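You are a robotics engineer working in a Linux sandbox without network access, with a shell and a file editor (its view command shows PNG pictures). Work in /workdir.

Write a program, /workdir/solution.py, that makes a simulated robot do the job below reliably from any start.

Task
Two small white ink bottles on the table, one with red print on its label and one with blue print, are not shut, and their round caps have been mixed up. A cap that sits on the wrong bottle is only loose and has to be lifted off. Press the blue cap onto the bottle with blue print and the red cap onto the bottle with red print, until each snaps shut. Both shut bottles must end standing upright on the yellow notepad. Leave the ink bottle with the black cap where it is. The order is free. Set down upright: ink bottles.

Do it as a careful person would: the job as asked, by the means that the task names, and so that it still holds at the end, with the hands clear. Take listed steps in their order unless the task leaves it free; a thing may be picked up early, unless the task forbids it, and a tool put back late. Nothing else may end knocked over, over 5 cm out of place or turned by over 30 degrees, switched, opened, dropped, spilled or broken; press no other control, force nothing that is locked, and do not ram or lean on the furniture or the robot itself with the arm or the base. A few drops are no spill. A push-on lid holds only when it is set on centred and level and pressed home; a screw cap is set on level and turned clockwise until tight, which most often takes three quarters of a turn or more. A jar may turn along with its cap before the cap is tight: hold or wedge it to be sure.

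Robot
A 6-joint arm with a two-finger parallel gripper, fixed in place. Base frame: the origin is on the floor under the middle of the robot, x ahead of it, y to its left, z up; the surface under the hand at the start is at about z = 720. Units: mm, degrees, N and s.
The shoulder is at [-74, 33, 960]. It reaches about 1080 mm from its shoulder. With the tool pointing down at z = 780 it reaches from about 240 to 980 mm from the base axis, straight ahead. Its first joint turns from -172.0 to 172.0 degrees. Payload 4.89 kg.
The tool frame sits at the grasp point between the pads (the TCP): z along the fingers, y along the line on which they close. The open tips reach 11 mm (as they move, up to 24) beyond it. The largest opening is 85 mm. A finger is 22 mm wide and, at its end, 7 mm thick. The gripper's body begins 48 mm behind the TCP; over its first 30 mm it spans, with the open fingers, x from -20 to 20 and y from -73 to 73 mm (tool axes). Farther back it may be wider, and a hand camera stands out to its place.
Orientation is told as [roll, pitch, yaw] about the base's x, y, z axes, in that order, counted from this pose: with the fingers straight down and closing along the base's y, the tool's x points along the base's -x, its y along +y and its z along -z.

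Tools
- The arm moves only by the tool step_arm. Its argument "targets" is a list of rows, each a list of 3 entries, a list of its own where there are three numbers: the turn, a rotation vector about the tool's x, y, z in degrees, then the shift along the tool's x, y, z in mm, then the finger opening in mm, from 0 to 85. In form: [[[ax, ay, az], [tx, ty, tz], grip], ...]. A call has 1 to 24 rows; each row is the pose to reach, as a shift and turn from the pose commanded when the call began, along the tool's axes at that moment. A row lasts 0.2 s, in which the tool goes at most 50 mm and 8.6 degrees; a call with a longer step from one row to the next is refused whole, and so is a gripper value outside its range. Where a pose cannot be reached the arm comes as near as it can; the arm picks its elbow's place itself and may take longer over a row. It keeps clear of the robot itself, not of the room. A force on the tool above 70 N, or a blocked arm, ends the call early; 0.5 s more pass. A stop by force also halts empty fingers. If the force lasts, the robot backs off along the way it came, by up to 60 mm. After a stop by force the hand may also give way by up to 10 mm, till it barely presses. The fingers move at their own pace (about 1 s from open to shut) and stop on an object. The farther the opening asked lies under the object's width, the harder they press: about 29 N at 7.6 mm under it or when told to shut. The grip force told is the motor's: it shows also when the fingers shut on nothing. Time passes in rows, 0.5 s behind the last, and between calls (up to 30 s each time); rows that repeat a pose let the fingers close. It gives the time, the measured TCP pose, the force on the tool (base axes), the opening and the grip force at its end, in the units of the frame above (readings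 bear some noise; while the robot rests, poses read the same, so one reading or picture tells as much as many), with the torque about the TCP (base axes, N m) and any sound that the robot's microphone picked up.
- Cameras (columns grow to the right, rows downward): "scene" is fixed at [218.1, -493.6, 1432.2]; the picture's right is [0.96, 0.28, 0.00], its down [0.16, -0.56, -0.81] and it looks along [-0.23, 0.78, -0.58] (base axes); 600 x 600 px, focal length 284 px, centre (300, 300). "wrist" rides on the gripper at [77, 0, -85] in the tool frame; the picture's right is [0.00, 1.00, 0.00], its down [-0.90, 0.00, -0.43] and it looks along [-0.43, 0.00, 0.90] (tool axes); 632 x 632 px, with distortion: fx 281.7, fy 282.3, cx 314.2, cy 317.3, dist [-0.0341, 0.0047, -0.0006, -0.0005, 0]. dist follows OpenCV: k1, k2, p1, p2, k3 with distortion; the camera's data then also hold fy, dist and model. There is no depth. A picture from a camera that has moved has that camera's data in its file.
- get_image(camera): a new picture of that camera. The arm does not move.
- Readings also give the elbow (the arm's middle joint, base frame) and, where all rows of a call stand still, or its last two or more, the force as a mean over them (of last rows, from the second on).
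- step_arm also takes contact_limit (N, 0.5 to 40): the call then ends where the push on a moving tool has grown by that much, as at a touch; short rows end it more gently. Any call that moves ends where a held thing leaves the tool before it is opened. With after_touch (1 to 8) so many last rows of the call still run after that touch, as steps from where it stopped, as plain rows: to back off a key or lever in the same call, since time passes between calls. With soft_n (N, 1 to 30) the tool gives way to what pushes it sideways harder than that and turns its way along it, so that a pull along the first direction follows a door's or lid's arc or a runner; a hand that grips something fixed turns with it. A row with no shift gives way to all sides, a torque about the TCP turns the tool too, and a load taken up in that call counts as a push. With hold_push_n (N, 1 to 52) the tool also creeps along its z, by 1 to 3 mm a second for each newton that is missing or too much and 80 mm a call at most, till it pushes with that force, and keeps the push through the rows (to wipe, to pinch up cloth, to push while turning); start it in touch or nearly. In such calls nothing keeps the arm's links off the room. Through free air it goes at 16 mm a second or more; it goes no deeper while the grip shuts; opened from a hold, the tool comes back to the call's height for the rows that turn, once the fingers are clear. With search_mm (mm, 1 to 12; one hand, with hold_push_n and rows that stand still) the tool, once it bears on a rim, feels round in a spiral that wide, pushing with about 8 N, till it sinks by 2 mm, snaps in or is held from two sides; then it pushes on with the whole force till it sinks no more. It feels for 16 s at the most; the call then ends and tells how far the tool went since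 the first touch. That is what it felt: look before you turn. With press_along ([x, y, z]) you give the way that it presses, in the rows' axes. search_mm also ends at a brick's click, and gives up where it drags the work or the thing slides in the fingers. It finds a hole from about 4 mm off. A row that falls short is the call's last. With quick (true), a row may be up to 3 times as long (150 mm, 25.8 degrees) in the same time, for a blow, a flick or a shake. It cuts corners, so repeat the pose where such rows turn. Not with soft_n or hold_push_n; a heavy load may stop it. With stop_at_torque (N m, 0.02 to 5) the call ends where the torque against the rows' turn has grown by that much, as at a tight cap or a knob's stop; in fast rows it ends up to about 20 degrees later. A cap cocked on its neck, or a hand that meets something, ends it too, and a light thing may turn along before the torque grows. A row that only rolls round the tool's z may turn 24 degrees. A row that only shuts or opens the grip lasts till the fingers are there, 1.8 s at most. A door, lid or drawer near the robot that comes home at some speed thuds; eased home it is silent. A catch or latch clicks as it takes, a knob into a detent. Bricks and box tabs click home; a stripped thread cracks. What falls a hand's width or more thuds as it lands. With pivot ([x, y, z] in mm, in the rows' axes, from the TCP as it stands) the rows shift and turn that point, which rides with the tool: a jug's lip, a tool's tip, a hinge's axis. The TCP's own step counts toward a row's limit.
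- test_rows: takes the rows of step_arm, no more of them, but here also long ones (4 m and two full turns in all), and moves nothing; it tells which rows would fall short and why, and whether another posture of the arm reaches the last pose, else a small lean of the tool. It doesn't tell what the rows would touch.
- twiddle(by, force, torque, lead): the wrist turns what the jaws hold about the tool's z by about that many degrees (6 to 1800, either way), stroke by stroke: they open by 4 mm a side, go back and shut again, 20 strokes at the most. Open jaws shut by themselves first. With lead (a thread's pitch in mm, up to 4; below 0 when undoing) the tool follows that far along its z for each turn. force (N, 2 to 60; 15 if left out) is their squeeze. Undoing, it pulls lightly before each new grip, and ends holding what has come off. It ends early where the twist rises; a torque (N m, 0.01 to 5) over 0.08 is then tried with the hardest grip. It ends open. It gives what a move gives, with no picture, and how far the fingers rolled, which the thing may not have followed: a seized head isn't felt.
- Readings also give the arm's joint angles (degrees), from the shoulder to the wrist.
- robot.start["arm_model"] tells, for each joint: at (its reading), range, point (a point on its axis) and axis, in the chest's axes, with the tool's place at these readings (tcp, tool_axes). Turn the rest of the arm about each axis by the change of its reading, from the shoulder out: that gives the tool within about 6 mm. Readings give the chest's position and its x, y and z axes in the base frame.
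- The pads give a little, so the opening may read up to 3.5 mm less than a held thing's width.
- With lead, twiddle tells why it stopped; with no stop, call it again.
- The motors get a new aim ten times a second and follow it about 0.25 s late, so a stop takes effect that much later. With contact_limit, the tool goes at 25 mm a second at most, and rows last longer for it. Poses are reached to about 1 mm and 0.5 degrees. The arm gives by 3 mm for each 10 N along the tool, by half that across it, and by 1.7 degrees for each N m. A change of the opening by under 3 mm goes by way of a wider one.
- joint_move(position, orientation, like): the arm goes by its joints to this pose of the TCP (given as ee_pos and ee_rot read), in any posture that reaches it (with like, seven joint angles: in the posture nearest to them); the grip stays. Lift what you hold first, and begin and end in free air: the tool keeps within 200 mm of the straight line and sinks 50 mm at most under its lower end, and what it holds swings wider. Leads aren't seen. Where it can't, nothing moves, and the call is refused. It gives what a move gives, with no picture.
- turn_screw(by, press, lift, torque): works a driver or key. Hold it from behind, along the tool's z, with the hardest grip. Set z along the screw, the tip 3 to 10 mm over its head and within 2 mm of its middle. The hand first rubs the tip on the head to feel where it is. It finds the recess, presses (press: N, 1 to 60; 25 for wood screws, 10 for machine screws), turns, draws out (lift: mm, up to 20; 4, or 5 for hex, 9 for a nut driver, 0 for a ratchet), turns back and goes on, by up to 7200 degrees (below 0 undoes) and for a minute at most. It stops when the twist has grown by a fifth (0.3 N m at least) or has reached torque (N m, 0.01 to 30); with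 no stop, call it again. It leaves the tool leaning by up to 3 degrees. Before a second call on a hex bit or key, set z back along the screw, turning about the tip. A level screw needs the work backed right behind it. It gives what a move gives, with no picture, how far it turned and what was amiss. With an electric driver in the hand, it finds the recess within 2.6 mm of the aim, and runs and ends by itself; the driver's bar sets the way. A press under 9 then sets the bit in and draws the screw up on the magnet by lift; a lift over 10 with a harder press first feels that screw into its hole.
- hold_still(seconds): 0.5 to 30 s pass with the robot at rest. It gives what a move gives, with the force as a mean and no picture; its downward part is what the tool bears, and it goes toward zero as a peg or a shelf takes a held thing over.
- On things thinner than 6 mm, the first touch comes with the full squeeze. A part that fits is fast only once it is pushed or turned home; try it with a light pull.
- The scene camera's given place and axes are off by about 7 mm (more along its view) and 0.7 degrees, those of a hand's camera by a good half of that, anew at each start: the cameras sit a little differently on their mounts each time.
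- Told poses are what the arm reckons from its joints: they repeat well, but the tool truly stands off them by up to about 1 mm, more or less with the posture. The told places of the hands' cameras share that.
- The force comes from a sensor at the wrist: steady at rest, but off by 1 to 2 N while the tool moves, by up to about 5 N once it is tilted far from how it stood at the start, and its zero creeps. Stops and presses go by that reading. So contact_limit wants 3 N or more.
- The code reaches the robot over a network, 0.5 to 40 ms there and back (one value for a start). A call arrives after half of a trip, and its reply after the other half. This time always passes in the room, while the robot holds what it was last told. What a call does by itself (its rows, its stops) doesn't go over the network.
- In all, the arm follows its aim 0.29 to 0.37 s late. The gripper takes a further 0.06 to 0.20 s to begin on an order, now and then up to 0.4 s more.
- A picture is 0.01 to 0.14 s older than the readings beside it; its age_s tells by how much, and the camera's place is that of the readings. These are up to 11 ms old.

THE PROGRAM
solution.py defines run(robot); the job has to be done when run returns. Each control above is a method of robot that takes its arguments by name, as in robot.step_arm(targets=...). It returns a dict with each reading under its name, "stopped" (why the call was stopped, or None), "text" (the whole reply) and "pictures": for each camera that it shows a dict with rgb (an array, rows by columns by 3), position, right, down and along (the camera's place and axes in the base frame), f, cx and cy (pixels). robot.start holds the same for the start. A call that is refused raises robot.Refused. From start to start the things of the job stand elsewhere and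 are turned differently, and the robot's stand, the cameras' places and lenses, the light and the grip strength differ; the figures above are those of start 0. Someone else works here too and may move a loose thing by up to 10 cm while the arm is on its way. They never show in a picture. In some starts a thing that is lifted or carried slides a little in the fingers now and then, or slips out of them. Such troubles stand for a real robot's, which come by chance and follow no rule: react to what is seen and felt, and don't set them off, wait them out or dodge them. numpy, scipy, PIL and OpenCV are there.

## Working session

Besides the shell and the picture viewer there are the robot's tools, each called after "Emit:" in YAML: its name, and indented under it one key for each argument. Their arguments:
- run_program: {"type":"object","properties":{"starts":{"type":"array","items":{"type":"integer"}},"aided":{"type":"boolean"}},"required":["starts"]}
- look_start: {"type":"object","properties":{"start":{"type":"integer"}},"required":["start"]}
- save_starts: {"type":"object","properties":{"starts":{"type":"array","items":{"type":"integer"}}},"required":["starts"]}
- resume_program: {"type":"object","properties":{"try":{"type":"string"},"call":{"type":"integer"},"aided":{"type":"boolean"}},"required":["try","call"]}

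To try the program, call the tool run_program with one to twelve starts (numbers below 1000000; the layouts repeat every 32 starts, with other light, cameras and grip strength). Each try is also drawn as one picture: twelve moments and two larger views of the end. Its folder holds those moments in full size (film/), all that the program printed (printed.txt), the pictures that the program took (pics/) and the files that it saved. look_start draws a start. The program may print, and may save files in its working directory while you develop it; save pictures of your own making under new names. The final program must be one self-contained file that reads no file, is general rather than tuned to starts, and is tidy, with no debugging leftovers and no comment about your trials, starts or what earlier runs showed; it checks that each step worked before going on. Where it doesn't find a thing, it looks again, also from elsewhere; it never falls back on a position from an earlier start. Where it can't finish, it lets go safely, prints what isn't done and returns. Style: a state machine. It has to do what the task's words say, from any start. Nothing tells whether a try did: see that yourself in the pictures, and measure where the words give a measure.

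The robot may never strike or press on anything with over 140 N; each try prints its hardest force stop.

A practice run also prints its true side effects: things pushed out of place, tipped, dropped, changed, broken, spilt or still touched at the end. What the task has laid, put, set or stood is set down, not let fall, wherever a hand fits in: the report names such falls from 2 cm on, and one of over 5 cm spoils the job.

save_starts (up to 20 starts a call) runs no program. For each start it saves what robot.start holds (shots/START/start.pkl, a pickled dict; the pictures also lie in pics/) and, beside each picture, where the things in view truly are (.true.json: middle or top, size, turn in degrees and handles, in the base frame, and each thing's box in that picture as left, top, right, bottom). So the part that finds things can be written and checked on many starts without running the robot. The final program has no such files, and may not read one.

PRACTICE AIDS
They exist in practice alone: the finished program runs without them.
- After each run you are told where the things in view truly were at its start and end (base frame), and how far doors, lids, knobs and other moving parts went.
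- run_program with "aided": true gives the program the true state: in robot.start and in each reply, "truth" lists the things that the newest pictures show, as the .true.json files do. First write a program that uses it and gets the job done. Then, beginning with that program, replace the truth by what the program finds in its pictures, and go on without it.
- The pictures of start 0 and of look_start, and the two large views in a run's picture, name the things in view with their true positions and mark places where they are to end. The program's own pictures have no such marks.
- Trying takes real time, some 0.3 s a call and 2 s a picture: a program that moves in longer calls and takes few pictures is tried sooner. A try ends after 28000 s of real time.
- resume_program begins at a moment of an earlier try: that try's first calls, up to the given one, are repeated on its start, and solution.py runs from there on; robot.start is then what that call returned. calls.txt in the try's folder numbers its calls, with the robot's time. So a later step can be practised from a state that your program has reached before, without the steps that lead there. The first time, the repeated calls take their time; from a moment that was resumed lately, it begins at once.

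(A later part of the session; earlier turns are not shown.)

View /tmp/a.png

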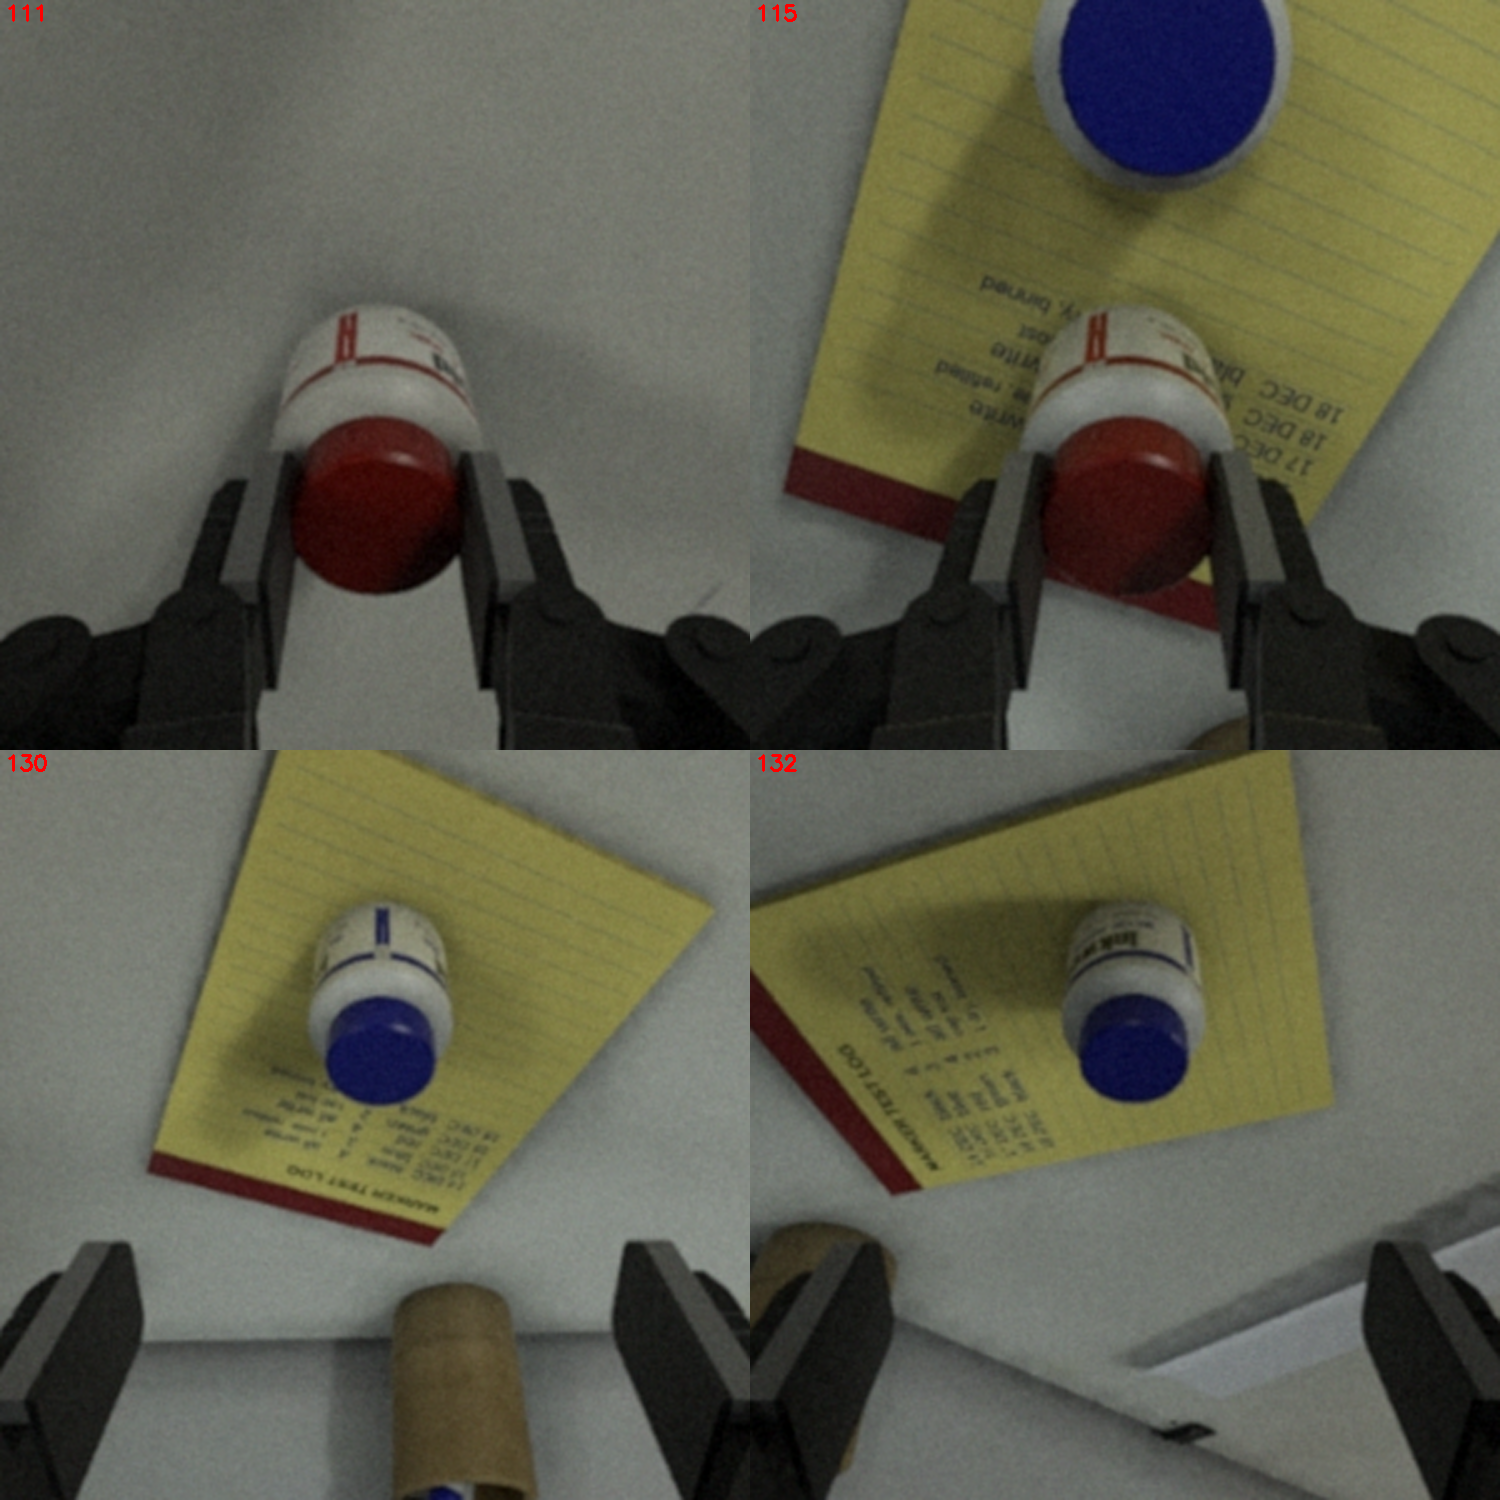

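```bash
cd /workdir && wc -l dev/*.py && cat dev/p1_vision.py
```

```text
    58 dev/fit0.py
  1178 dev/full.py
    50 dev/hook.py
    59 dev/lib.py
    21 dev/logs.py
    14 dev/mont.py
   408 dev/p1_vision.py
   183 dev/p2_arm.py
   587 dev/p3_job.py
    18 dev/t_cons.py
    13 dev/t_detect.py
    23 dev/t_held.py
    27 dev/t_label.py
    24 dev/t_mix.py
    15 dev/t_pad.py
  2678 total
"""Shut the red and the blue ink bottle with their own caps and stand both on the notepad.

Lengths are in mm, angles in degrees and forces in N, all in the robot's base frame.
"""
import heapq
import itertools
from collections import Counter, namedtuple
from dataclasses import dataclass

import cv2
import numpy as np
from scipy import ndimage
from scipy.optimize import least_squares
from scipy.spatial.transform import Rotation

# ---------------------------------------------------------------- the things of the job

COLOURS = ("blue", "red")
TABLE_Z = 720.0
PAD_THICKNESS = 8.0
PAD_PAGE = (147.0, 189.0)       # the yellow page, without its binding
CAP_RADIUS = 16.0
CAP_HEIGHT = 13.4
BOTTLE_RADIUS = 22.0
RIM_HEIGHT = 56.0               # of an open bottle
CAPPED_HEIGHT = 58.5
BAND_HEIGHT = 34.0              # of the coloured band round the label

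# Round shapes, as rings (radius, height over the middle of the top face).
CAP_RINGS = ((CAP_RADIUS, -CAP_HEIGHT), (CAP_RADIUS, -1.2), (CAP_RADIUS - 1.2, 0.0))
MOUTH_RINGS = ((10.0, 0.0),)

UP = np.array([0.0, 0.0, 1.0])
FINGER_HALF_WIDTH = 11.0


def tip_length(opening):
    """How far the fingertips reach beyond the TCP at this opening."""
    return float(np.interp(opening, (0, 32, 44, 60, 85), (24.0, 23.5, 21.9, 18.9, 10.7)))


def heading(angle):
    """The level unit vector(s) at this angle from the base's x."""
    angle = np.radians(angle)
    return np.stack([np.cos(angle), np.sin(angle), np.zeros_like(angle)], -1)


def bearing(vector):
    return float(np.degrees(np.arctan2(vector[1], vector[0])))


def gap(a, b):
    """The level distance between two points."""
    return float(np.hypot(a[0] - b[0], a[1] - b[1]))


def at_height(point, z):
    return np.array([point[0], point[1], z])


def turn(vector):
    return Rotation.from_rotvec(vector, degrees=True).as_matrix()


@dataclass
class Thing:
    """A loose cap, a capped bottle or an open bottle."""
    top: np.ndarray             # middle of the cap's top face, or of the open mouth
    cap: str = None             # the cap's colour; None for an open bottle
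    is_bottle: bool = False
    label: str = None           # the colour of a bottle's print, once it has been read

    @property
    def height(self):
        if not self.is_bottle:
            return CAP_HEIGHT
        return CAPPED_HEIGHT if self.cap else RIM_HEIGHT


@dataclass
class Pad:
    middle: np.ndarray
    half_size: np.ndarray
    axes: np.ndarray            # rows: the level directions of its two sides
    whole: bool                 # whether all four of its edges showed
    share: float                # how much of its area showed

    def margin(self, point):
        """How far a point lies inside the page's edge (below 0: outside)."""
        local = (np.asarray(point)[..., :2] - self.middle[:2]) @ self.axes.T
        return np.min(self.half_size - np.abs(local), axis=-1)


# ---------------------------------------------------------------- pictures

class View:
    """A picture with the geometry that links it to the room.

    `mount` is the camera's true place against its told one (shift, then rotation vector, in the
    camera's axes). It is shared between views, so that calibrating it improves them all.
    `hand` is (position, axes, opening, holding) for a camera that looks past the fingers.
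    """

    def __init__(self, picture, mount, hand=None):
        self.rgb = self._balanced(picture["rgb"])
        self.mount, self.hand = mount, hand
        left, _, right = np.linalg.svd(
            np.column_stack([picture["right"], picture["down"], picture["along"]]))
        self.told_axes, self.told_eye = left @ right, np.array(picture["position"], float)
        self.focal = np.array([picture["f"], picture.get("fy", picture["f"])])
        self.centre = np.array([picture["cx"], picture["cy"]])
        self.distortion = np.array(picture.get("dist", np.zeros(5)), float)

    @staticmethod
    def _balanced(rgb):
        """Scale the colours so that the white table reads about (1, 1, 1)."""
        rgb = rgb.astype(np.float32)
        pixels = cv2.blur(rgb, (5, 5))[::4, ::4].reshape(-1, 3)
        pixels = pixels[pixels.min(1) > 0.68 * pixels.max(1)]
        light = pixels.sum(1)
        white = np.median(pixels[light >= np.percentile(light, 70)], axis=0)
        return rgb / np.maximum(white, 1.0)

    @property
    def eye(self):
        return self.told_eye + self.told_axes @ self.mount[:3]

    def _in_camera(self, points, mount):
        return ((points - self.told_eye) @ self.told_axes - mount[:3]) @ turn(mount[3:])

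    def project(self, points, mount=None):
        local = self._in_camera(points, self.mount if mount is None else mount)
        depth = np.maximum(local[..., 2], 1.0)
        x, y = np.clip(local[..., 0] / depth, -2, 2), np.clip(local[..., 1] / depth, -2, 2)
        k1, k2, p1, p2, k3 = self.distortion
        r2 = x * x + y * y
        radial = 1 + r2 * (k1 + r2 * (k2 + r2 * k3))
        return self.centre + self.focal * np.stack(
            [x * radial + 2 * p1 * x * y + p2 * (r2 + 2 * x * x),
             y * radial + 2 * p2 * x * y + p1 * (r2 + 2 * y * y)], -1)

    def unproject(self, pixel, z):
        """The point at height z that shows at this pixel, or None above the horizon."""
        plain = ((np.asarray(pixel, float) - self.centre) / self.focal).reshape(1, 1, 2)
        x, y = cv2.undistortPoints(plain, np.eye(3), self.distortion)[0, 0]
        ray = self.told_axes @ turn(self.mount[3:]) @ np.array([x, y, 1.0])
        return self.eye + ray * (z - self.eye[2]) / ray[2] if ray[2] < -0.05 else None

    def at_level(self, point, z):
        """The point at height z that lies in line with this one."""
        return self.eye + (point - self.eye) * (z - self.eye[2]) / (point[2] - self.eye[2])

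    def sees(self, points):
        """Which points lie inside the picture and aren't hidden by the hand."""
        pixels = self.project(points)
        size = np.array(self.rgb.shape[1::-1])
        seen = np.all((pixels > 3) & (pixels < size - 4), axis=-1)
        if self.hand is None:
            return seen
        position, axes, opening, holding = self.hand
        eye, ray = (self.eye - position) @ axes, (points - self.eye) @ axes
        share = (eye[0] - FINGER_HALF_WIDTH) / np.maximum(-ray[..., 0], 1e-6)
        y, z = eye[1] + share * ray[..., 1], eye[2] + share * ray[..., 2]
        past_tips = z > tip_length(opening) + (14 if holding else 5)
        between_fingers = (np.abs(y) < 0.42 * opening) & (z > -36) & (not holding)
        return seen & (past_tips | between_fingers)

    def colours_at(self, pixels, image=None):
        pixels = pixels.astype(np.float32)
        return cv2.remap(self.rgb if image is None else image, pixels[..., 0], pixels[..., 1],
                         cv2.INTER_LINEAR, borderMode=cv2.BORDER_REPLICATE)

    def plan(self, z, middle, reach, cell):
        """The level plane at z as seen from straight above: points, colours, visibility."""
        steps = np.arange(-reach, reach + cell, cell)
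        x, y = np.meshgrid(middle[0] + steps, middle[1] + steps)
        points = np.stack([x, y, np.full_like(x, z)], -1)
        return points, self.colours_at(self.project(points)), self.sees(points)


def tint(rgb, colour):
    """How strongly each pixel shows this colour: about 0 for grey, up to 1 for a pure one."""
    red, green, blue = rgb[..., 0], rgb[..., 1], rgb[..., 2]
    if colour == "red":
        return (red - np.maximum(green, blue)) / (red + 0.08)
    if colour == "blue":
        return (blue - np.maximum(red, green)) / (blue + 0.08)
    if colour == "yellow":
        return (green - blue - np.maximum(red - 1.12 * green, 0) * 2) / (green + 0.08)
    return 0.85 - rgb.max(-1) / 0.9


# ---------------------------------------------------------------- fitting round things

NORMALS = heading(np.arange(0, 360, 6.0))[:, :2]
RING = heading(np.arange(0, 360, 2.0))
# Mixes of red, green and blue in which a cap is darker than the table, even than its shadows.
MIXES = {"red": (-0.3, 0.6, 0.4), "blue": (0.4, 0.6, -0.3)}


class Outline:
    """The edge of a cap (or, with no cap, of an open mouth), traced near where it is expected."""

    def __init__(self, view, cap, top, search, axes=np.eye(3)):
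        self.view = view
        rings, mix = CAP_RINGS if cap else MOUTH_RINGS, MIXES.get(cap, (0.33, 0.34, 0.33))
        surface = np.vstack([RING * radius + UP * height for radius, height in rings])
        pixels = view.project(top + surface @ axes.T)
        extreme = np.argmax(pixels @ NORMALS.T, axis=0)
        self.surface = surface[extreme]
        steps = np.arange(-search - 2, search + 2.01, 0.25)
        lines = pixels[extreme, None] + steps[:, None] * NORMALS[:, None]
        sideways = NORMALS[:, None, ::-1] * [-1, 1]
        light = sum(view.colours_at(lines + k * sideways) @ mix for k in (-1, 0, 1)) / 3
        slope = 4 * ndimage.gaussian_filter1d(light, 2.5, axis=1, order=1)
        rows, peak = np.arange(len(NORMALS)), np.argmax(slope[:, 8:-8], axis=1) + 8
        before, best, after = (slope[rows, peak + k] for k in (-1, 0, 1))
        shift = 0.5 * (before - after) / np.minimum(before - 2 * best + after, -1e-9)
        found = steps[peak] + 0.25 * np.clip(shift, -1, 1)
        self.edge = pixels[extreme] + found[:, None] * NORMALS
        self.weight = np.clip((best - 0.02) / 0.08, 0, 1) * (best >= np.maximum(before, after))

    def distances(self, top, axes=np.eye(3), mount=None):
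        """From the traced edge out to the outline of the shape placed like this, in pixels."""
        pixels = self.view.project(top + self.surface @ axes.T, mount)
        return np.sum((pixels - self.edge) * NORMALS, axis=1)

    def errors(self, top, axes=np.eye(3), mount=None):
        """The distances for a least-squares fit, with faint and stray edges counting little."""
        distances = self.distances(top, axes, mount)
        return self.weight * distances / (1 + (distances / 0.4) ** 2) ** 0.25

    def support(self, top, axes=np.eye(3), play=0.9):
        """The share of the outline along which the picture has a matching edge."""
        return float(np.mean((self.weight > 0.15) & (np.abs(self.distances(top, axes)) < play)))


def solve(errors, guess):
    """The values near the guess that make the listed errors smallest."""
    change = least_squares(lambda step: np.concatenate(errors(guess + step)),
                           np.zeros(len(guess)), ftol=1e-4, max_nfev=30).x
    return guess + change


def fit_round(views, cap, guess, height_play, searches=(4.0, 2.0, 1.5)):
    """Fit an upright cap or mouth to pictures of it: (middle of its top, its outlines)."""
    top = np.array(guess, float)
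    for search in searches:
        outlines = [Outline(view, cap, top, search) for view in views]
        top = solve(lambda p: [outline.errors(p) for outline in outlines]
                    + [[(p[2] - guess[2]) / height_play]], top)
    return top, outlines


# ---------------------------------------------------------------- finding things

def read_label(view, foot):
    """The colour of the band round a bottle that stands here, or None where it doesn't show."""
    toward = heading(bearing(view.eye - foot) + np.linspace(-60, 60, 25))
    heights = BAND_HEIGHT + np.linspace(-7, 7, 15)
    points = foot + BOTTLE_RADIUS * toward[:, None] + heights[:, None] * UP
    sight = view.eye - points[:, 7]
    facing = np.sum(sight * toward, axis=1) > 0.12 * np.linalg.norm(sight, axis=1)
    usable = facing & view.sees(points).all(axis=1)
    if usable.sum() < 8:
        return None
    rgb = view.colours_at(view.project(points[usable]))
    over_green = (rgb[..., ::2] - rgb[..., 1:2]) / (rgb.mean(-1, keepdims=True) + 0.1)
    red, blue = np.median(over_green.max(1) - np.maximum(np.median(over_green, 1), 0), axis=0)
    if max(red, blue) < max(0.11, 2.5 * min(red, blue)):
        return None
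    return "red" if red > blue else "blue"


def in_plain_view(view, top, radius):
    drop = view.eye[2] - top[2]
    return (gap(view.eye, top) < 1.5 * drop and np.linalg.norm(view.eye - top) < 620
            and view.sees(top + radius * RING[::15]).all())


def find_caps(view, colour):
    """Caps of this colour, lying loose or on a bottle; their size tells which."""
    mask = (tint(cv2.GaussianBlur(view.rgb, (0, 0), 1.0), colour) > 0.4).astype(np.uint8)
    mask = cv2.morphologyEx(mask, cv2.MORPH_CLOSE, np.ones((3, 3), np.uint8))
    depth = cv2.distanceTransform(ndimage.binary_fill_holes(mask).astype(np.uint8), cv2.DIST_L2, 5)
    blobs, count = ndimage.label(depth > 3)
    found = []
    for blob in range(1, count + 1):
        thickness = depth * (blobs == blob)
        row, column = ndimage.center_of_mass(thickness > 0.7 * thickness.max())
        fits = []
        for is_bottle, height in ((False, CAP_HEIGHT), (True, CAPPED_HEIGHT)):
            middle = view.unproject((column, row), TABLE_Z + height - CAP_HEIGHT / 2)
            if middle is None or not in_plain_view(view, middle, CAP_RADIUS):
                continue
            distance = np.linalg.norm(middle - view.eye)
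            radius = CAP_RADIUS * view.focal[0] / distance
            if not 0.6 * radius < thickness.max() < 1.7 * radius:
                continue
            top, (outline,) = fit_round([view], colour, middle + UP * CAP_HEIGHT / 2, 30.0,
                                        (max(3.0, 0.25 * radius), 2.0, 1.5))
            off_level = abs(top[2] - TABLE_Z - height - PAD_THICKNESS / 2)
            if outline.support(top) > 0.75 and off_level < 10 + 0.03 * distance:
                fits.append((off_level, Thing(top, colour, is_bottle)))
        if fits:
            found.append(min(fits, key=lambda fit: fit[0])[1])
    return found


def find_mouths(view):
    """Open bottles, by the dark round mouth in its white rim."""
    level, radius = TABLE_Z + RIM_HEIGHT, MOUTH_RINGS[0][0]
    reach = min(480.0, 1.5 * (view.eye[2] - level))
    points, rgb, seen = view.plan(level, view.eye, reach, 1.25)
    light = cv2.GaussianBlur(np.log(rgb.mean(-1) + 0.15), (0, 0), 1.0)
    slope_y, slope_x = np.gradient(light)
    score = np.zeros_like(light)
    for dx, dy in NORMALS[::3]:
        outward = np.clip((slope_x * dx + slope_y * dy) / 0.05, -1, 1)
        score += ndimage.shift(outward, np.round(np.array([-dy, -dx]) * radius / 1.25), order=0)
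    score *= seen / len(NORMALS[::3])
    found = []
    for row, column in np.argwhere((score > 0.6) & (score == ndimage.maximum_filter(score, 15))):
        guess = points[row, column]
        if not in_plain_view(view, guess, radius + 3) or any(gap(guess, f.top) < 20 for f in found):
            continue
        top, (outline,) = fit_round([view], None, guess, 1.0, (3.0, 1.5))
        rim = view.colours_at(view.project(top + (radius + 2) * RING[None, ::5]))[0]
        inside = view.colours_at(view.project(top + 0.5 * radius * RING[None, ::5]))[0]
        plain = max(np.median(tint(part, colour)) for part in (rim, inside) for colour in COLOURS)
        if (outline.support(top) > 0.6 and plain < 0.3 and np.percentile(rim.mean(1), 15) > 0.3
                and inside.mean() < 0.75 * rim.mean()):
            found.append(Thing(top, None, True))
    return found


def find_things(view, level_of, but=None):
    """All caps and bottles in plain view, but for the cap of the given colour."""
    things = [cap for colour in COLOURS if colour != but for cap in find_caps(view, colour)]
    things += find_mouths(view)
    things += [cap for cap in find_caps(view, "black")
               if cap.is_bottle and all(gap(cap.top, other.top) > 35 for other in things)]
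    for thing in things:
        thing.top = view.at_level(thing.top, level_of(thing))
        if thing.is_bottle and thing.cap != "black":
            thing.label = read_label(view, thing.top - UP * thing.height)
    return things


def calibrate(mount, tracks):
    """Fit the camera's mount, in place, to things that were each seen from several poses.

    `tracks` is a list of (thing, the height of its top, the views that show it).
    """
    tops = np.array([thing.top for thing, _, _ in tracks])
    heights = np.array([height for _, height, _ in tracks])
    for search in (9.0, 4.0, 2.0, 1.5):
        outlines = [[Outline(view, thing.cap, top, search) for view in views]
                    for (thing, _, views), top in zip(tracks, tops)]

        def errors(values):
            trial, places = values[:6], values[6:].reshape(-1, 3)
            return [outline.errors(place, mount=trial) for place, traced in zip(places, outlines)
                    for outline in traced] + [trial[:3] / 6, trial[3:] / 0.6, places[:, 2] - heights]

        values = solve(errors, np.concatenate([mount, tops.ravel()]))
        mount[:], tops = values[:6], values[6:].reshape(-1, 3)
    return float(np.mean([outline.support(top) for top, traced in zip(tops, outlines)
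                          for outline in traced]))


def find_pad(view, middle, reach):
    """What shows of the yellow page, or None."""
    cell = 2.0
    points, rgb, seen = view.plan(TABLE_Z + PAD_THICKNESS, middle, reach, cell)
    rgb = cv2.GaussianBlur(rgb, (0, 0), 1.0)
    mask = ((tint(rgb, "yellow") > 0.32) & (rgb[..., 1] > 0.3) & seen).astype(np.uint8)
    for operation in (cv2.MORPH_CLOSE, cv2.MORPH_OPEN):
        mask = cv2.morphologyEx(mask, operation, np.ones((5, 5), np.uint8))
    labels, count = ndimage.label(mask)
    thickness = cell * cv2.distanceTransform(mask, cv2.DIST_L2, 5)
    parts = [points[labels == label][:, :2].astype(np.float32) for label in range(1, count + 1)]
    pads = []
    for label, page in enumerate(parts, 1):
        if thickness[labels == label].max() < 22:
            continue
        for part in parts[:label - 1] + parts[label:]:
            joined = np.vstack([page, part])
            if np.all(np.sort(cv2.minAreaRect(joined)[1]) < np.add(PAD_PAGE, 6)):
                page = joined
        centre, size, angle = cv2.minAreaRect(page)
        area = len(page) * cell ** 2 / np.prod(PAD_PAGE)
        if 0.15 < area < 1.5 and max(size) < 1.45 * PAD_PAGE[1]:
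            whole = np.all(np.abs(np.sort(size) - PAD_PAGE) < 10) and area > 0.5
            pads.append(Pad(at_height(centre, TABLE_Z + PAD_THICKNESS), np.array(size) / 2,
                            heading(np.array([angle, angle + 90.0]))[:, :2], bool(whole), area))
    return max(pads, key=lambda pad: (pad.whole, pad.share), default=None)


def find_clutter(view, middle, reach):
    """Points on the table round a place, and for each how far the table is seen to be bare."""
    cell = 3.0
    points, rgb, seen = view.plan(TABLE_Z, middle, reach, cell)
    rgb = cv2.medianBlur(rgb, 3)
    light = np.log(rgb.mean(-1) + 0.05)
    edges = np.hypot(*np.gradient(cv2.GaussianBlur(light, (0, 0), 1.0))) > 0.05
    bare = seen & ~edges & (rgb.min(-1) > 0.82 * rgb.max(-1)) & (light > -0.6)
    return points, cell * ndimage.distance_transform_edt(np.pad(bare, 1))[1:-1, 1:-1]
```

```bash
cd /workdir && cat dev/p2_arm.py && cat dev/hook.py dev/build.sh dev/logs.py dev/states.sh dev/ctx.sh dev/show.sh
```

```text
# ---------------------------------------------------------------- the arm

class Trouble(Exception):
    """A step didn't go as planned; the state machine looks again and carries on from there."""


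class Pose(namedtuple("Pose", "position yaw tilt")):
    """A TCP pose. The fingers lean out toward `yaw` by `tilt` and close across that direction."""

    @property
    def axes(self):
        return tool_axes([0.0, -self.tilt, self.yaw])

    def shifted(self, shift):
        return self._replace(position=self.position + shift)


def tool_axes(roll_pitch_yaw):
    return Rotation.from_euler("xyz", roll_pitch_yaw, degrees=True).as_matrix() * [-1, 1, -1]


def pose_with(local, point, yaw, tilt):
    """The pose that brings a point given in the tool's axes to a point in the room."""
    return Pose(point - tool_axes([0.0, -tilt, yaw]) @ local, yaw, tilt)


class Arm:
    """Straight moves to absolute poses, and the arm's reach."""

    WRIST_BACK, WRIST_SIDE, WRIST_LINK = 242.0, 133.0, 100.0
    STRETCH = (230.0, 800.0)        # shoulder to wrist, well inside the elbow's range
    ROWS, SETTLING_ROWS, ROW_TURN = 22, 2, 8.0

    def __init__(self, robot):
        self.robot, self.reading = robot, robot.start
        self.shoulder = np.add(robot.start["chest position"], robot.start["arm_model"]["point"][0])
        self.opening = float(min(robot.start["grip_width"], 85.0))
        _, pitch, yaw = robot.start["ee_rot"]
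        # Rows count from the commanded pose, which is never told: this is the estimate of it.
        self.aim, self.aim_axes = Pose(self.position, yaw, -pitch), self.axes

    @property
    def position(self):
        return np.array(self.reading["ee_pos"])

    @property
    def axes(self):
        return tool_axes(self.reading["ee_rot"])

    @property
    def width(self):
        return self.reading["grip_width"]

    def outward(self, point):
        return bearing(point - self.shoulder)

    def reaches(self, pose):
        along = pose.axes[:, 2]
        wrist = pose.position - self.WRIST_BACK * along - self.shoulder
        swing = bearing(wrist) - np.degrees(np.arcsin(
            self.WRIST_SIDE / max(np.hypot(wrist[0], wrist[1]), self.WRIST_SIDE)))
        across = heading(swing + 90.0)
        link = np.cross(along, across)
        wrist = wrist - self.WRIST_SIDE * across - self.WRIST_LINK * link / np.linalg.norm(link)
        return (self.STRETCH[0] < np.linalg.norm(wrist) < self.STRETCH[1]
                and abs(swing) < 165 and abs(swing - pose.yaw) < 160)

    def move(self, goal, pace=45.0, contact=None, trust=1.0):
        """Go straight to a pose at `pace` mm a row. Returns whether a contact ended the move.

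        `trust` is how far the pose measured at the end replaces the estimate of the commanded one.
        """
        while True:
            start = self.aim
            way, spin, lean = (b - a for a, b in zip(start, goal))
            turns = abs(spin) + abs(lean) > 1e-6
            count = max(1, int(np.ceil(max(np.linalg.norm(way) / pace,
                                           np.hypot(spin, lean) / self.ROW_TURN))))
            rows = []
            for row in range(1, min(count, self.ROWS) + 1):
                pose = Pose(*(a + d * row / count for a, d in zip(start, (way, spin, lean))))
                change = self.aim_axes.T @ pose.axes if turns else np.eye(3)
                rows.append([Rotation.from_matrix(change).as_rotvec(degrees=True).tolist(),
                             (self.aim_axes.T @ (pose.position - start.position)).tolist(),
                             self.opening])
            if contact is None:
                rows += rows[-1:] * self.SETTLING_ROWS
            options = {} if contact is None else {"contact_limit": contact}
            self.reading = self.robot.step_arm(targets=rows, **options)
            stopped = self.reading["stopped"]
            if stopped and contact is not None and "as much as was asked" in stopped:
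                share = (self.position - start.position) @ way / (way @ way)
                self.aim = start.shifted(way * np.clip(share, 0, 1))
                return True
            if stopped:
                self.take_measured()
                raise Trouble(f"a move was stopped ({stopped})")
            if turns:
                self.aim_axes = self.axes
            self.aim = pose.shifted(trust * (self.position - pose.position))
            if count <= self.ROWS:
                return False

    def take_measured(self):
        _, pitch, yaw = self.reading["ee_rot"]
        yaw = self.aim.yaw + (yaw - self.aim.yaw + 180) % 360 - 180
        self.aim, self.aim_axes = Pose(self.position, yaw, -pitch), self.axes

    def lift(self, rise, **options):
        return self.move(self.aim.shifted(rise * UP), **options)

    def fingers(self, opening):
        self.opening = float(opening)
        self.reading = self.robot.step_arm(targets=[[[0, 0, 0], [0, 0, 0], self.opening]] * 2)

    def heard_snap(self):
        return any(line.startswith("heard") and ("snap" in line or "click" in line)
                   for line in self.reading["text"].splitlines())


# ---------------------------------------------------------------- keeping clear

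CAMERA = np.array([77.0, 0.0, -85.0])
CLEAR_Z = TABLE_Z + PAD_THICKNESS + CAPPED_HEIGHT + 12      # over every bottle


def hand_balls(opening):
    """The hand as balls in the tool's axes: (centres, radii)."""
    tip, half = tip_length(opening), opening / 2
    balls = [(*CAMERA, 34.0), (0, 0, -85, 40.0)]
    for side in (-1, 1):
        balls += [(x, side * (half + 5), tip - 6, 6.0) for x in (-6, 6)]
        balls += [(0, side * (half + 7), tip - 20, 13.0), (0, side * (half + 12), tip - 40, 17.0),
                  (0, side * (half / 2 + 34), -38, 18.0), (0, side * 55, -64, 20.0)]
    balls = np.array(balls)
    return balls[:, :3], balls[:, 3]


def hand_clearance(pose, opening, things):
    """The least distance between the hand and any of the things."""
    centres, radii = hand_balls(opening)
    centres = pose.position + centres @ pose.axes.T
    least = np.inf
    for thing in things:
        radius = BOTTLE_RADIUS if thing.is_bottle else CAP_RADIUS
        beside = np.hypot(*(centres - thing.top)[:, :2].T) - radius
        above = centres[:, 2] - thing.top[2]
        least = min(least, np.min(np.hypot(np.maximum(beside, 0), np.maximum(above, 0)) - radii))
    return least


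def hovering(pose, opening):
    """The pose, raised as far as it takes for the hand to pass over every bottle."""
    centres, radii = hand_balls(opening)
    lowest = np.min(pose.position[2] + centres @ pose.axes[2] - radii)
    return pose.shifted(UP * max(0.0, CLEAR_Z - lowest))


def route(start, goal, discs):
    """The corners of the shortest level way round discs [(middle, radius)], or None."""
    discs = [(middle[:2], min(radius, gap(middle, start) - 1, gap(middle, goal) - 1))
             for middle, radius in discs]
    nodes = [start[:2], goal[:2]] + [middle + 1.08 * radius * direction
                                     for middle, radius in discs for direction in NORMALS[::5]]

    def free(a, b):
        way = b - a
        return all(gap(middle, a + way * np.clip((middle - a) @ way / (way @ way + 1e-9), 0, 1))
                   >= radius for middle, radius in discs)

    queue, reached = [(0.0, [0])], set()
    while queue:
        length, path = heapq.heappop(queue)
        if path[-1] == 1:
            return [nodes[index] for index in path[1:]]
        if path[-1] not in reached:
            reached.add(path[-1])
            for index, node in enumerate(nodes):
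                if index not in reached and free(nodes[path[-1]], node):
                    heapq.heappush(queue, (length + gap(nodes[path[-1]], node) + 5, path + [index]))
    return None


# ======== development logging (not part of the final program) ========
import pickle as _pk, time as _time, traceback as _tb
np.set_printoptions(precision=2, suppress=True, linewidth=200)
_LOG = []
def _brief(l):
    extra=[x[:70] for x in l['text'].split('\n') if not x.startswith(('time_s','ee_','ft_f','torque','grip_w','finger_f','joint','elbow','chest'))]
    return '%.1f p%s r%s f%s g%.1f/%.0f %s'%(l['time_s'],l['ee_pos'],l['ee_rot'],l['ft_force'],l['grip_width'],l['finger_force'],extra or '')
class _Spy:
    def __init__(s, robot): s.r=robot; s.start=robot.start; s.Refused=robot.Refused; s.n=0; s.last=robot.start; s.job=None
    def __getattr__(s, name):
        def call(**kw):
            r=getattr(s.r,name)(**kw); s.n+=1
            if name=='get_image':
                j=s.job
                _LOG.append(dict(n=s.n,pic={k:v for k,v in r['pictures']['wrist'].items() if k!='rgb'},rgb=cv2.imencode('.png',r['pictures']['wrist']['rgb'])[1],truth=r.get('truth'),
                                 reading={k:v for k,v in s.last.items() if k in('ee_pos','ee_rot','grip_width')},held=j and j.held and dict(vars(j.held)),mount=j and j.mount.copy()))
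                print('  #%d picture'%s.n)
            else:
                s.last=r; t=''
                j=s.job
                if j and j.held and r.get('truth'):
                    R=tool_axes(r['ee_rot']); c=[(np.linalg.norm(np.subtract(x['centre'],r['ee_pos'])),x) for x in r['truth'] if x['name']=='refill pot cap']
                    if c: x=min(c,key=lambda q:q[0])[1]; t=' TRUE cap in hand %s tilt %s'%(R.T@np.subtract(x['centre'],r['ee_pos']),x['tilt'])
                print('  #%d'%s.n,_brief(r)+t)
            return r
        return call
def _wrap(name):
    f=getattr(Job,name)
    def g(self,*a,**k):
        if name in _STATES: print('STATE',name,self.colour)
        r=f(self,*a,**k)
        if name=='look': print('     saw',[(t.cap,'B' if t.is_bottle else '-',t.label,t.top.round(1).tolist()) for t in r[1]])
        if name=='measure': print('     measured',a[0].cap,a[0].top)
        if name=='see_held': print('     held',self.held.top,r)
        if name=='grasp': print('     grasped',self.held.top)
        if name=='calibrate': print('     mount',self.mount)
        if name in('look_at_pad','survey'): print('     pad',self.pad and (self.pad.middle,self.pad.half_size*2,bearing(self.pad.axes[0])))
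        return r
    setattr(Job,name,g)
_STATES=[n for n in 'survey calibrate plan take_cap set_cap press_cap push_cap park_cap take_bottle carry_bottle verify recover give_up flip_cap raise_bottle level_cap'.split() if hasattr(Job,n)]
for _n in _STATES+['look','measure','see_held','grasp','look_at_pad']: _wrap(_n)
def run(robot):
    spy=_Spy(robot); t=_time.process_time()
    try:
        spy.job=Job(spy); spy.job.run()
    except Exception: print(_tb.format_exc())
    _pk.dump(_LOG,open('log.pkl','wb'))
    print(' '*3000); print('cpu %.0f'%(_time.process_time()-t), 'visits',dict(spy.job.visits))
#!/bin/bash
cd /workdir; cat dev/p1_vision.py dev/p2_arm.py dev/p3_job.py > dev/full.py
if [ "$1" = final ]; then cp dev/full.py solution.py; else cat dev/full.py dev/hook.py $1 > solution.py; fi
python3 -m py_compile solution.py
import pickle,sys,glob
sys.path.insert(0,'/workdir/dev')
from full import *
np.set_printoptions(precision=2,suppress=True,linewidth=200)
def load(run): return pickle.load(open(glob.glob(f'/workdir/runs/{run}*/log.pkl')[0],'rb'))
def raw(e): return cv2.imdecode(e['rgb'],1)
def view_of(e):
    p=dict(e['pic']); p['rgb']=raw(e); r=e['reading']
    return View(p,e['mount'],(np.array(r['ee_pos']),tool_axes(r['ee_rot']),r['grip_width'],e['held'] is not None))
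def sheet(run,ns,out='/tmp/a.png',cols=3,crop=None,scale=1):
    ims=[]
    for e in load(run):
        if e['n'] in ns:
            im=raw(e)[...,::-1].copy()
            if crop: im=im[crop[1]:crop[3],crop[0]:crop[2]]
            im=cv2.resize(im,None,fx=scale,fy=scale,interpolation=cv2.INTER_CUBIC)
            cv2.putText(im,str(e['n']),(5,20),0,.7,(0,0,255),2); ims.append(im)
    while len(ims)%cols: ims.append(ims[0]*0)
    cv2.imwrite(out,np.vstack([np.hstack(ims[i:i+cols]) for i in range(0,len(ims),cols)]))
if __name__=='__main__':
    sheet(sys.argv[1],[int(x) for x in sys.argv[2:]])
#!/bin/bash
for r in "$@"; do for d in /workdir/runs/$r*; do echo "== $(basename $d)"; grep -v -E '^\.\.\.|^  ' $d/printed.txt | sed -e 's/^STATE //' | grep -v '^plan' | cut -c1-160 | tr '\n' '|' | cut -c1-${W:-1200}; echo; done; done
#!/bin/bash
# ctx.sh run before after [max]: lines round each trouble
f=$(ls -d /workdir/runs/$1)/printed.txt
sed -e "s/\['mean force: \([^']*\)'\]/m\1/" -e 's/the force on the tool changed by as much as was aske\?/TOUCH/' $f | grep -E -m ${4:-1} -B $2 -A $3 '^[a-z_]*: ' | cut -c1-210
#!/bin/bash
# show.sh run from to
f=$(ls -d /workdir/runs/$1*)/printed.txt
grep -v -E '^\.\.\.|picture$' $f | sed -e "s/\['mean force: \([^']*\)'\]/m\1/" -e 's/the force on the tool changed by as much as was aske/TOUCH/' | sed -n "${2:-1},${3:-200}p" | cut -c1-${4:-200}
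```

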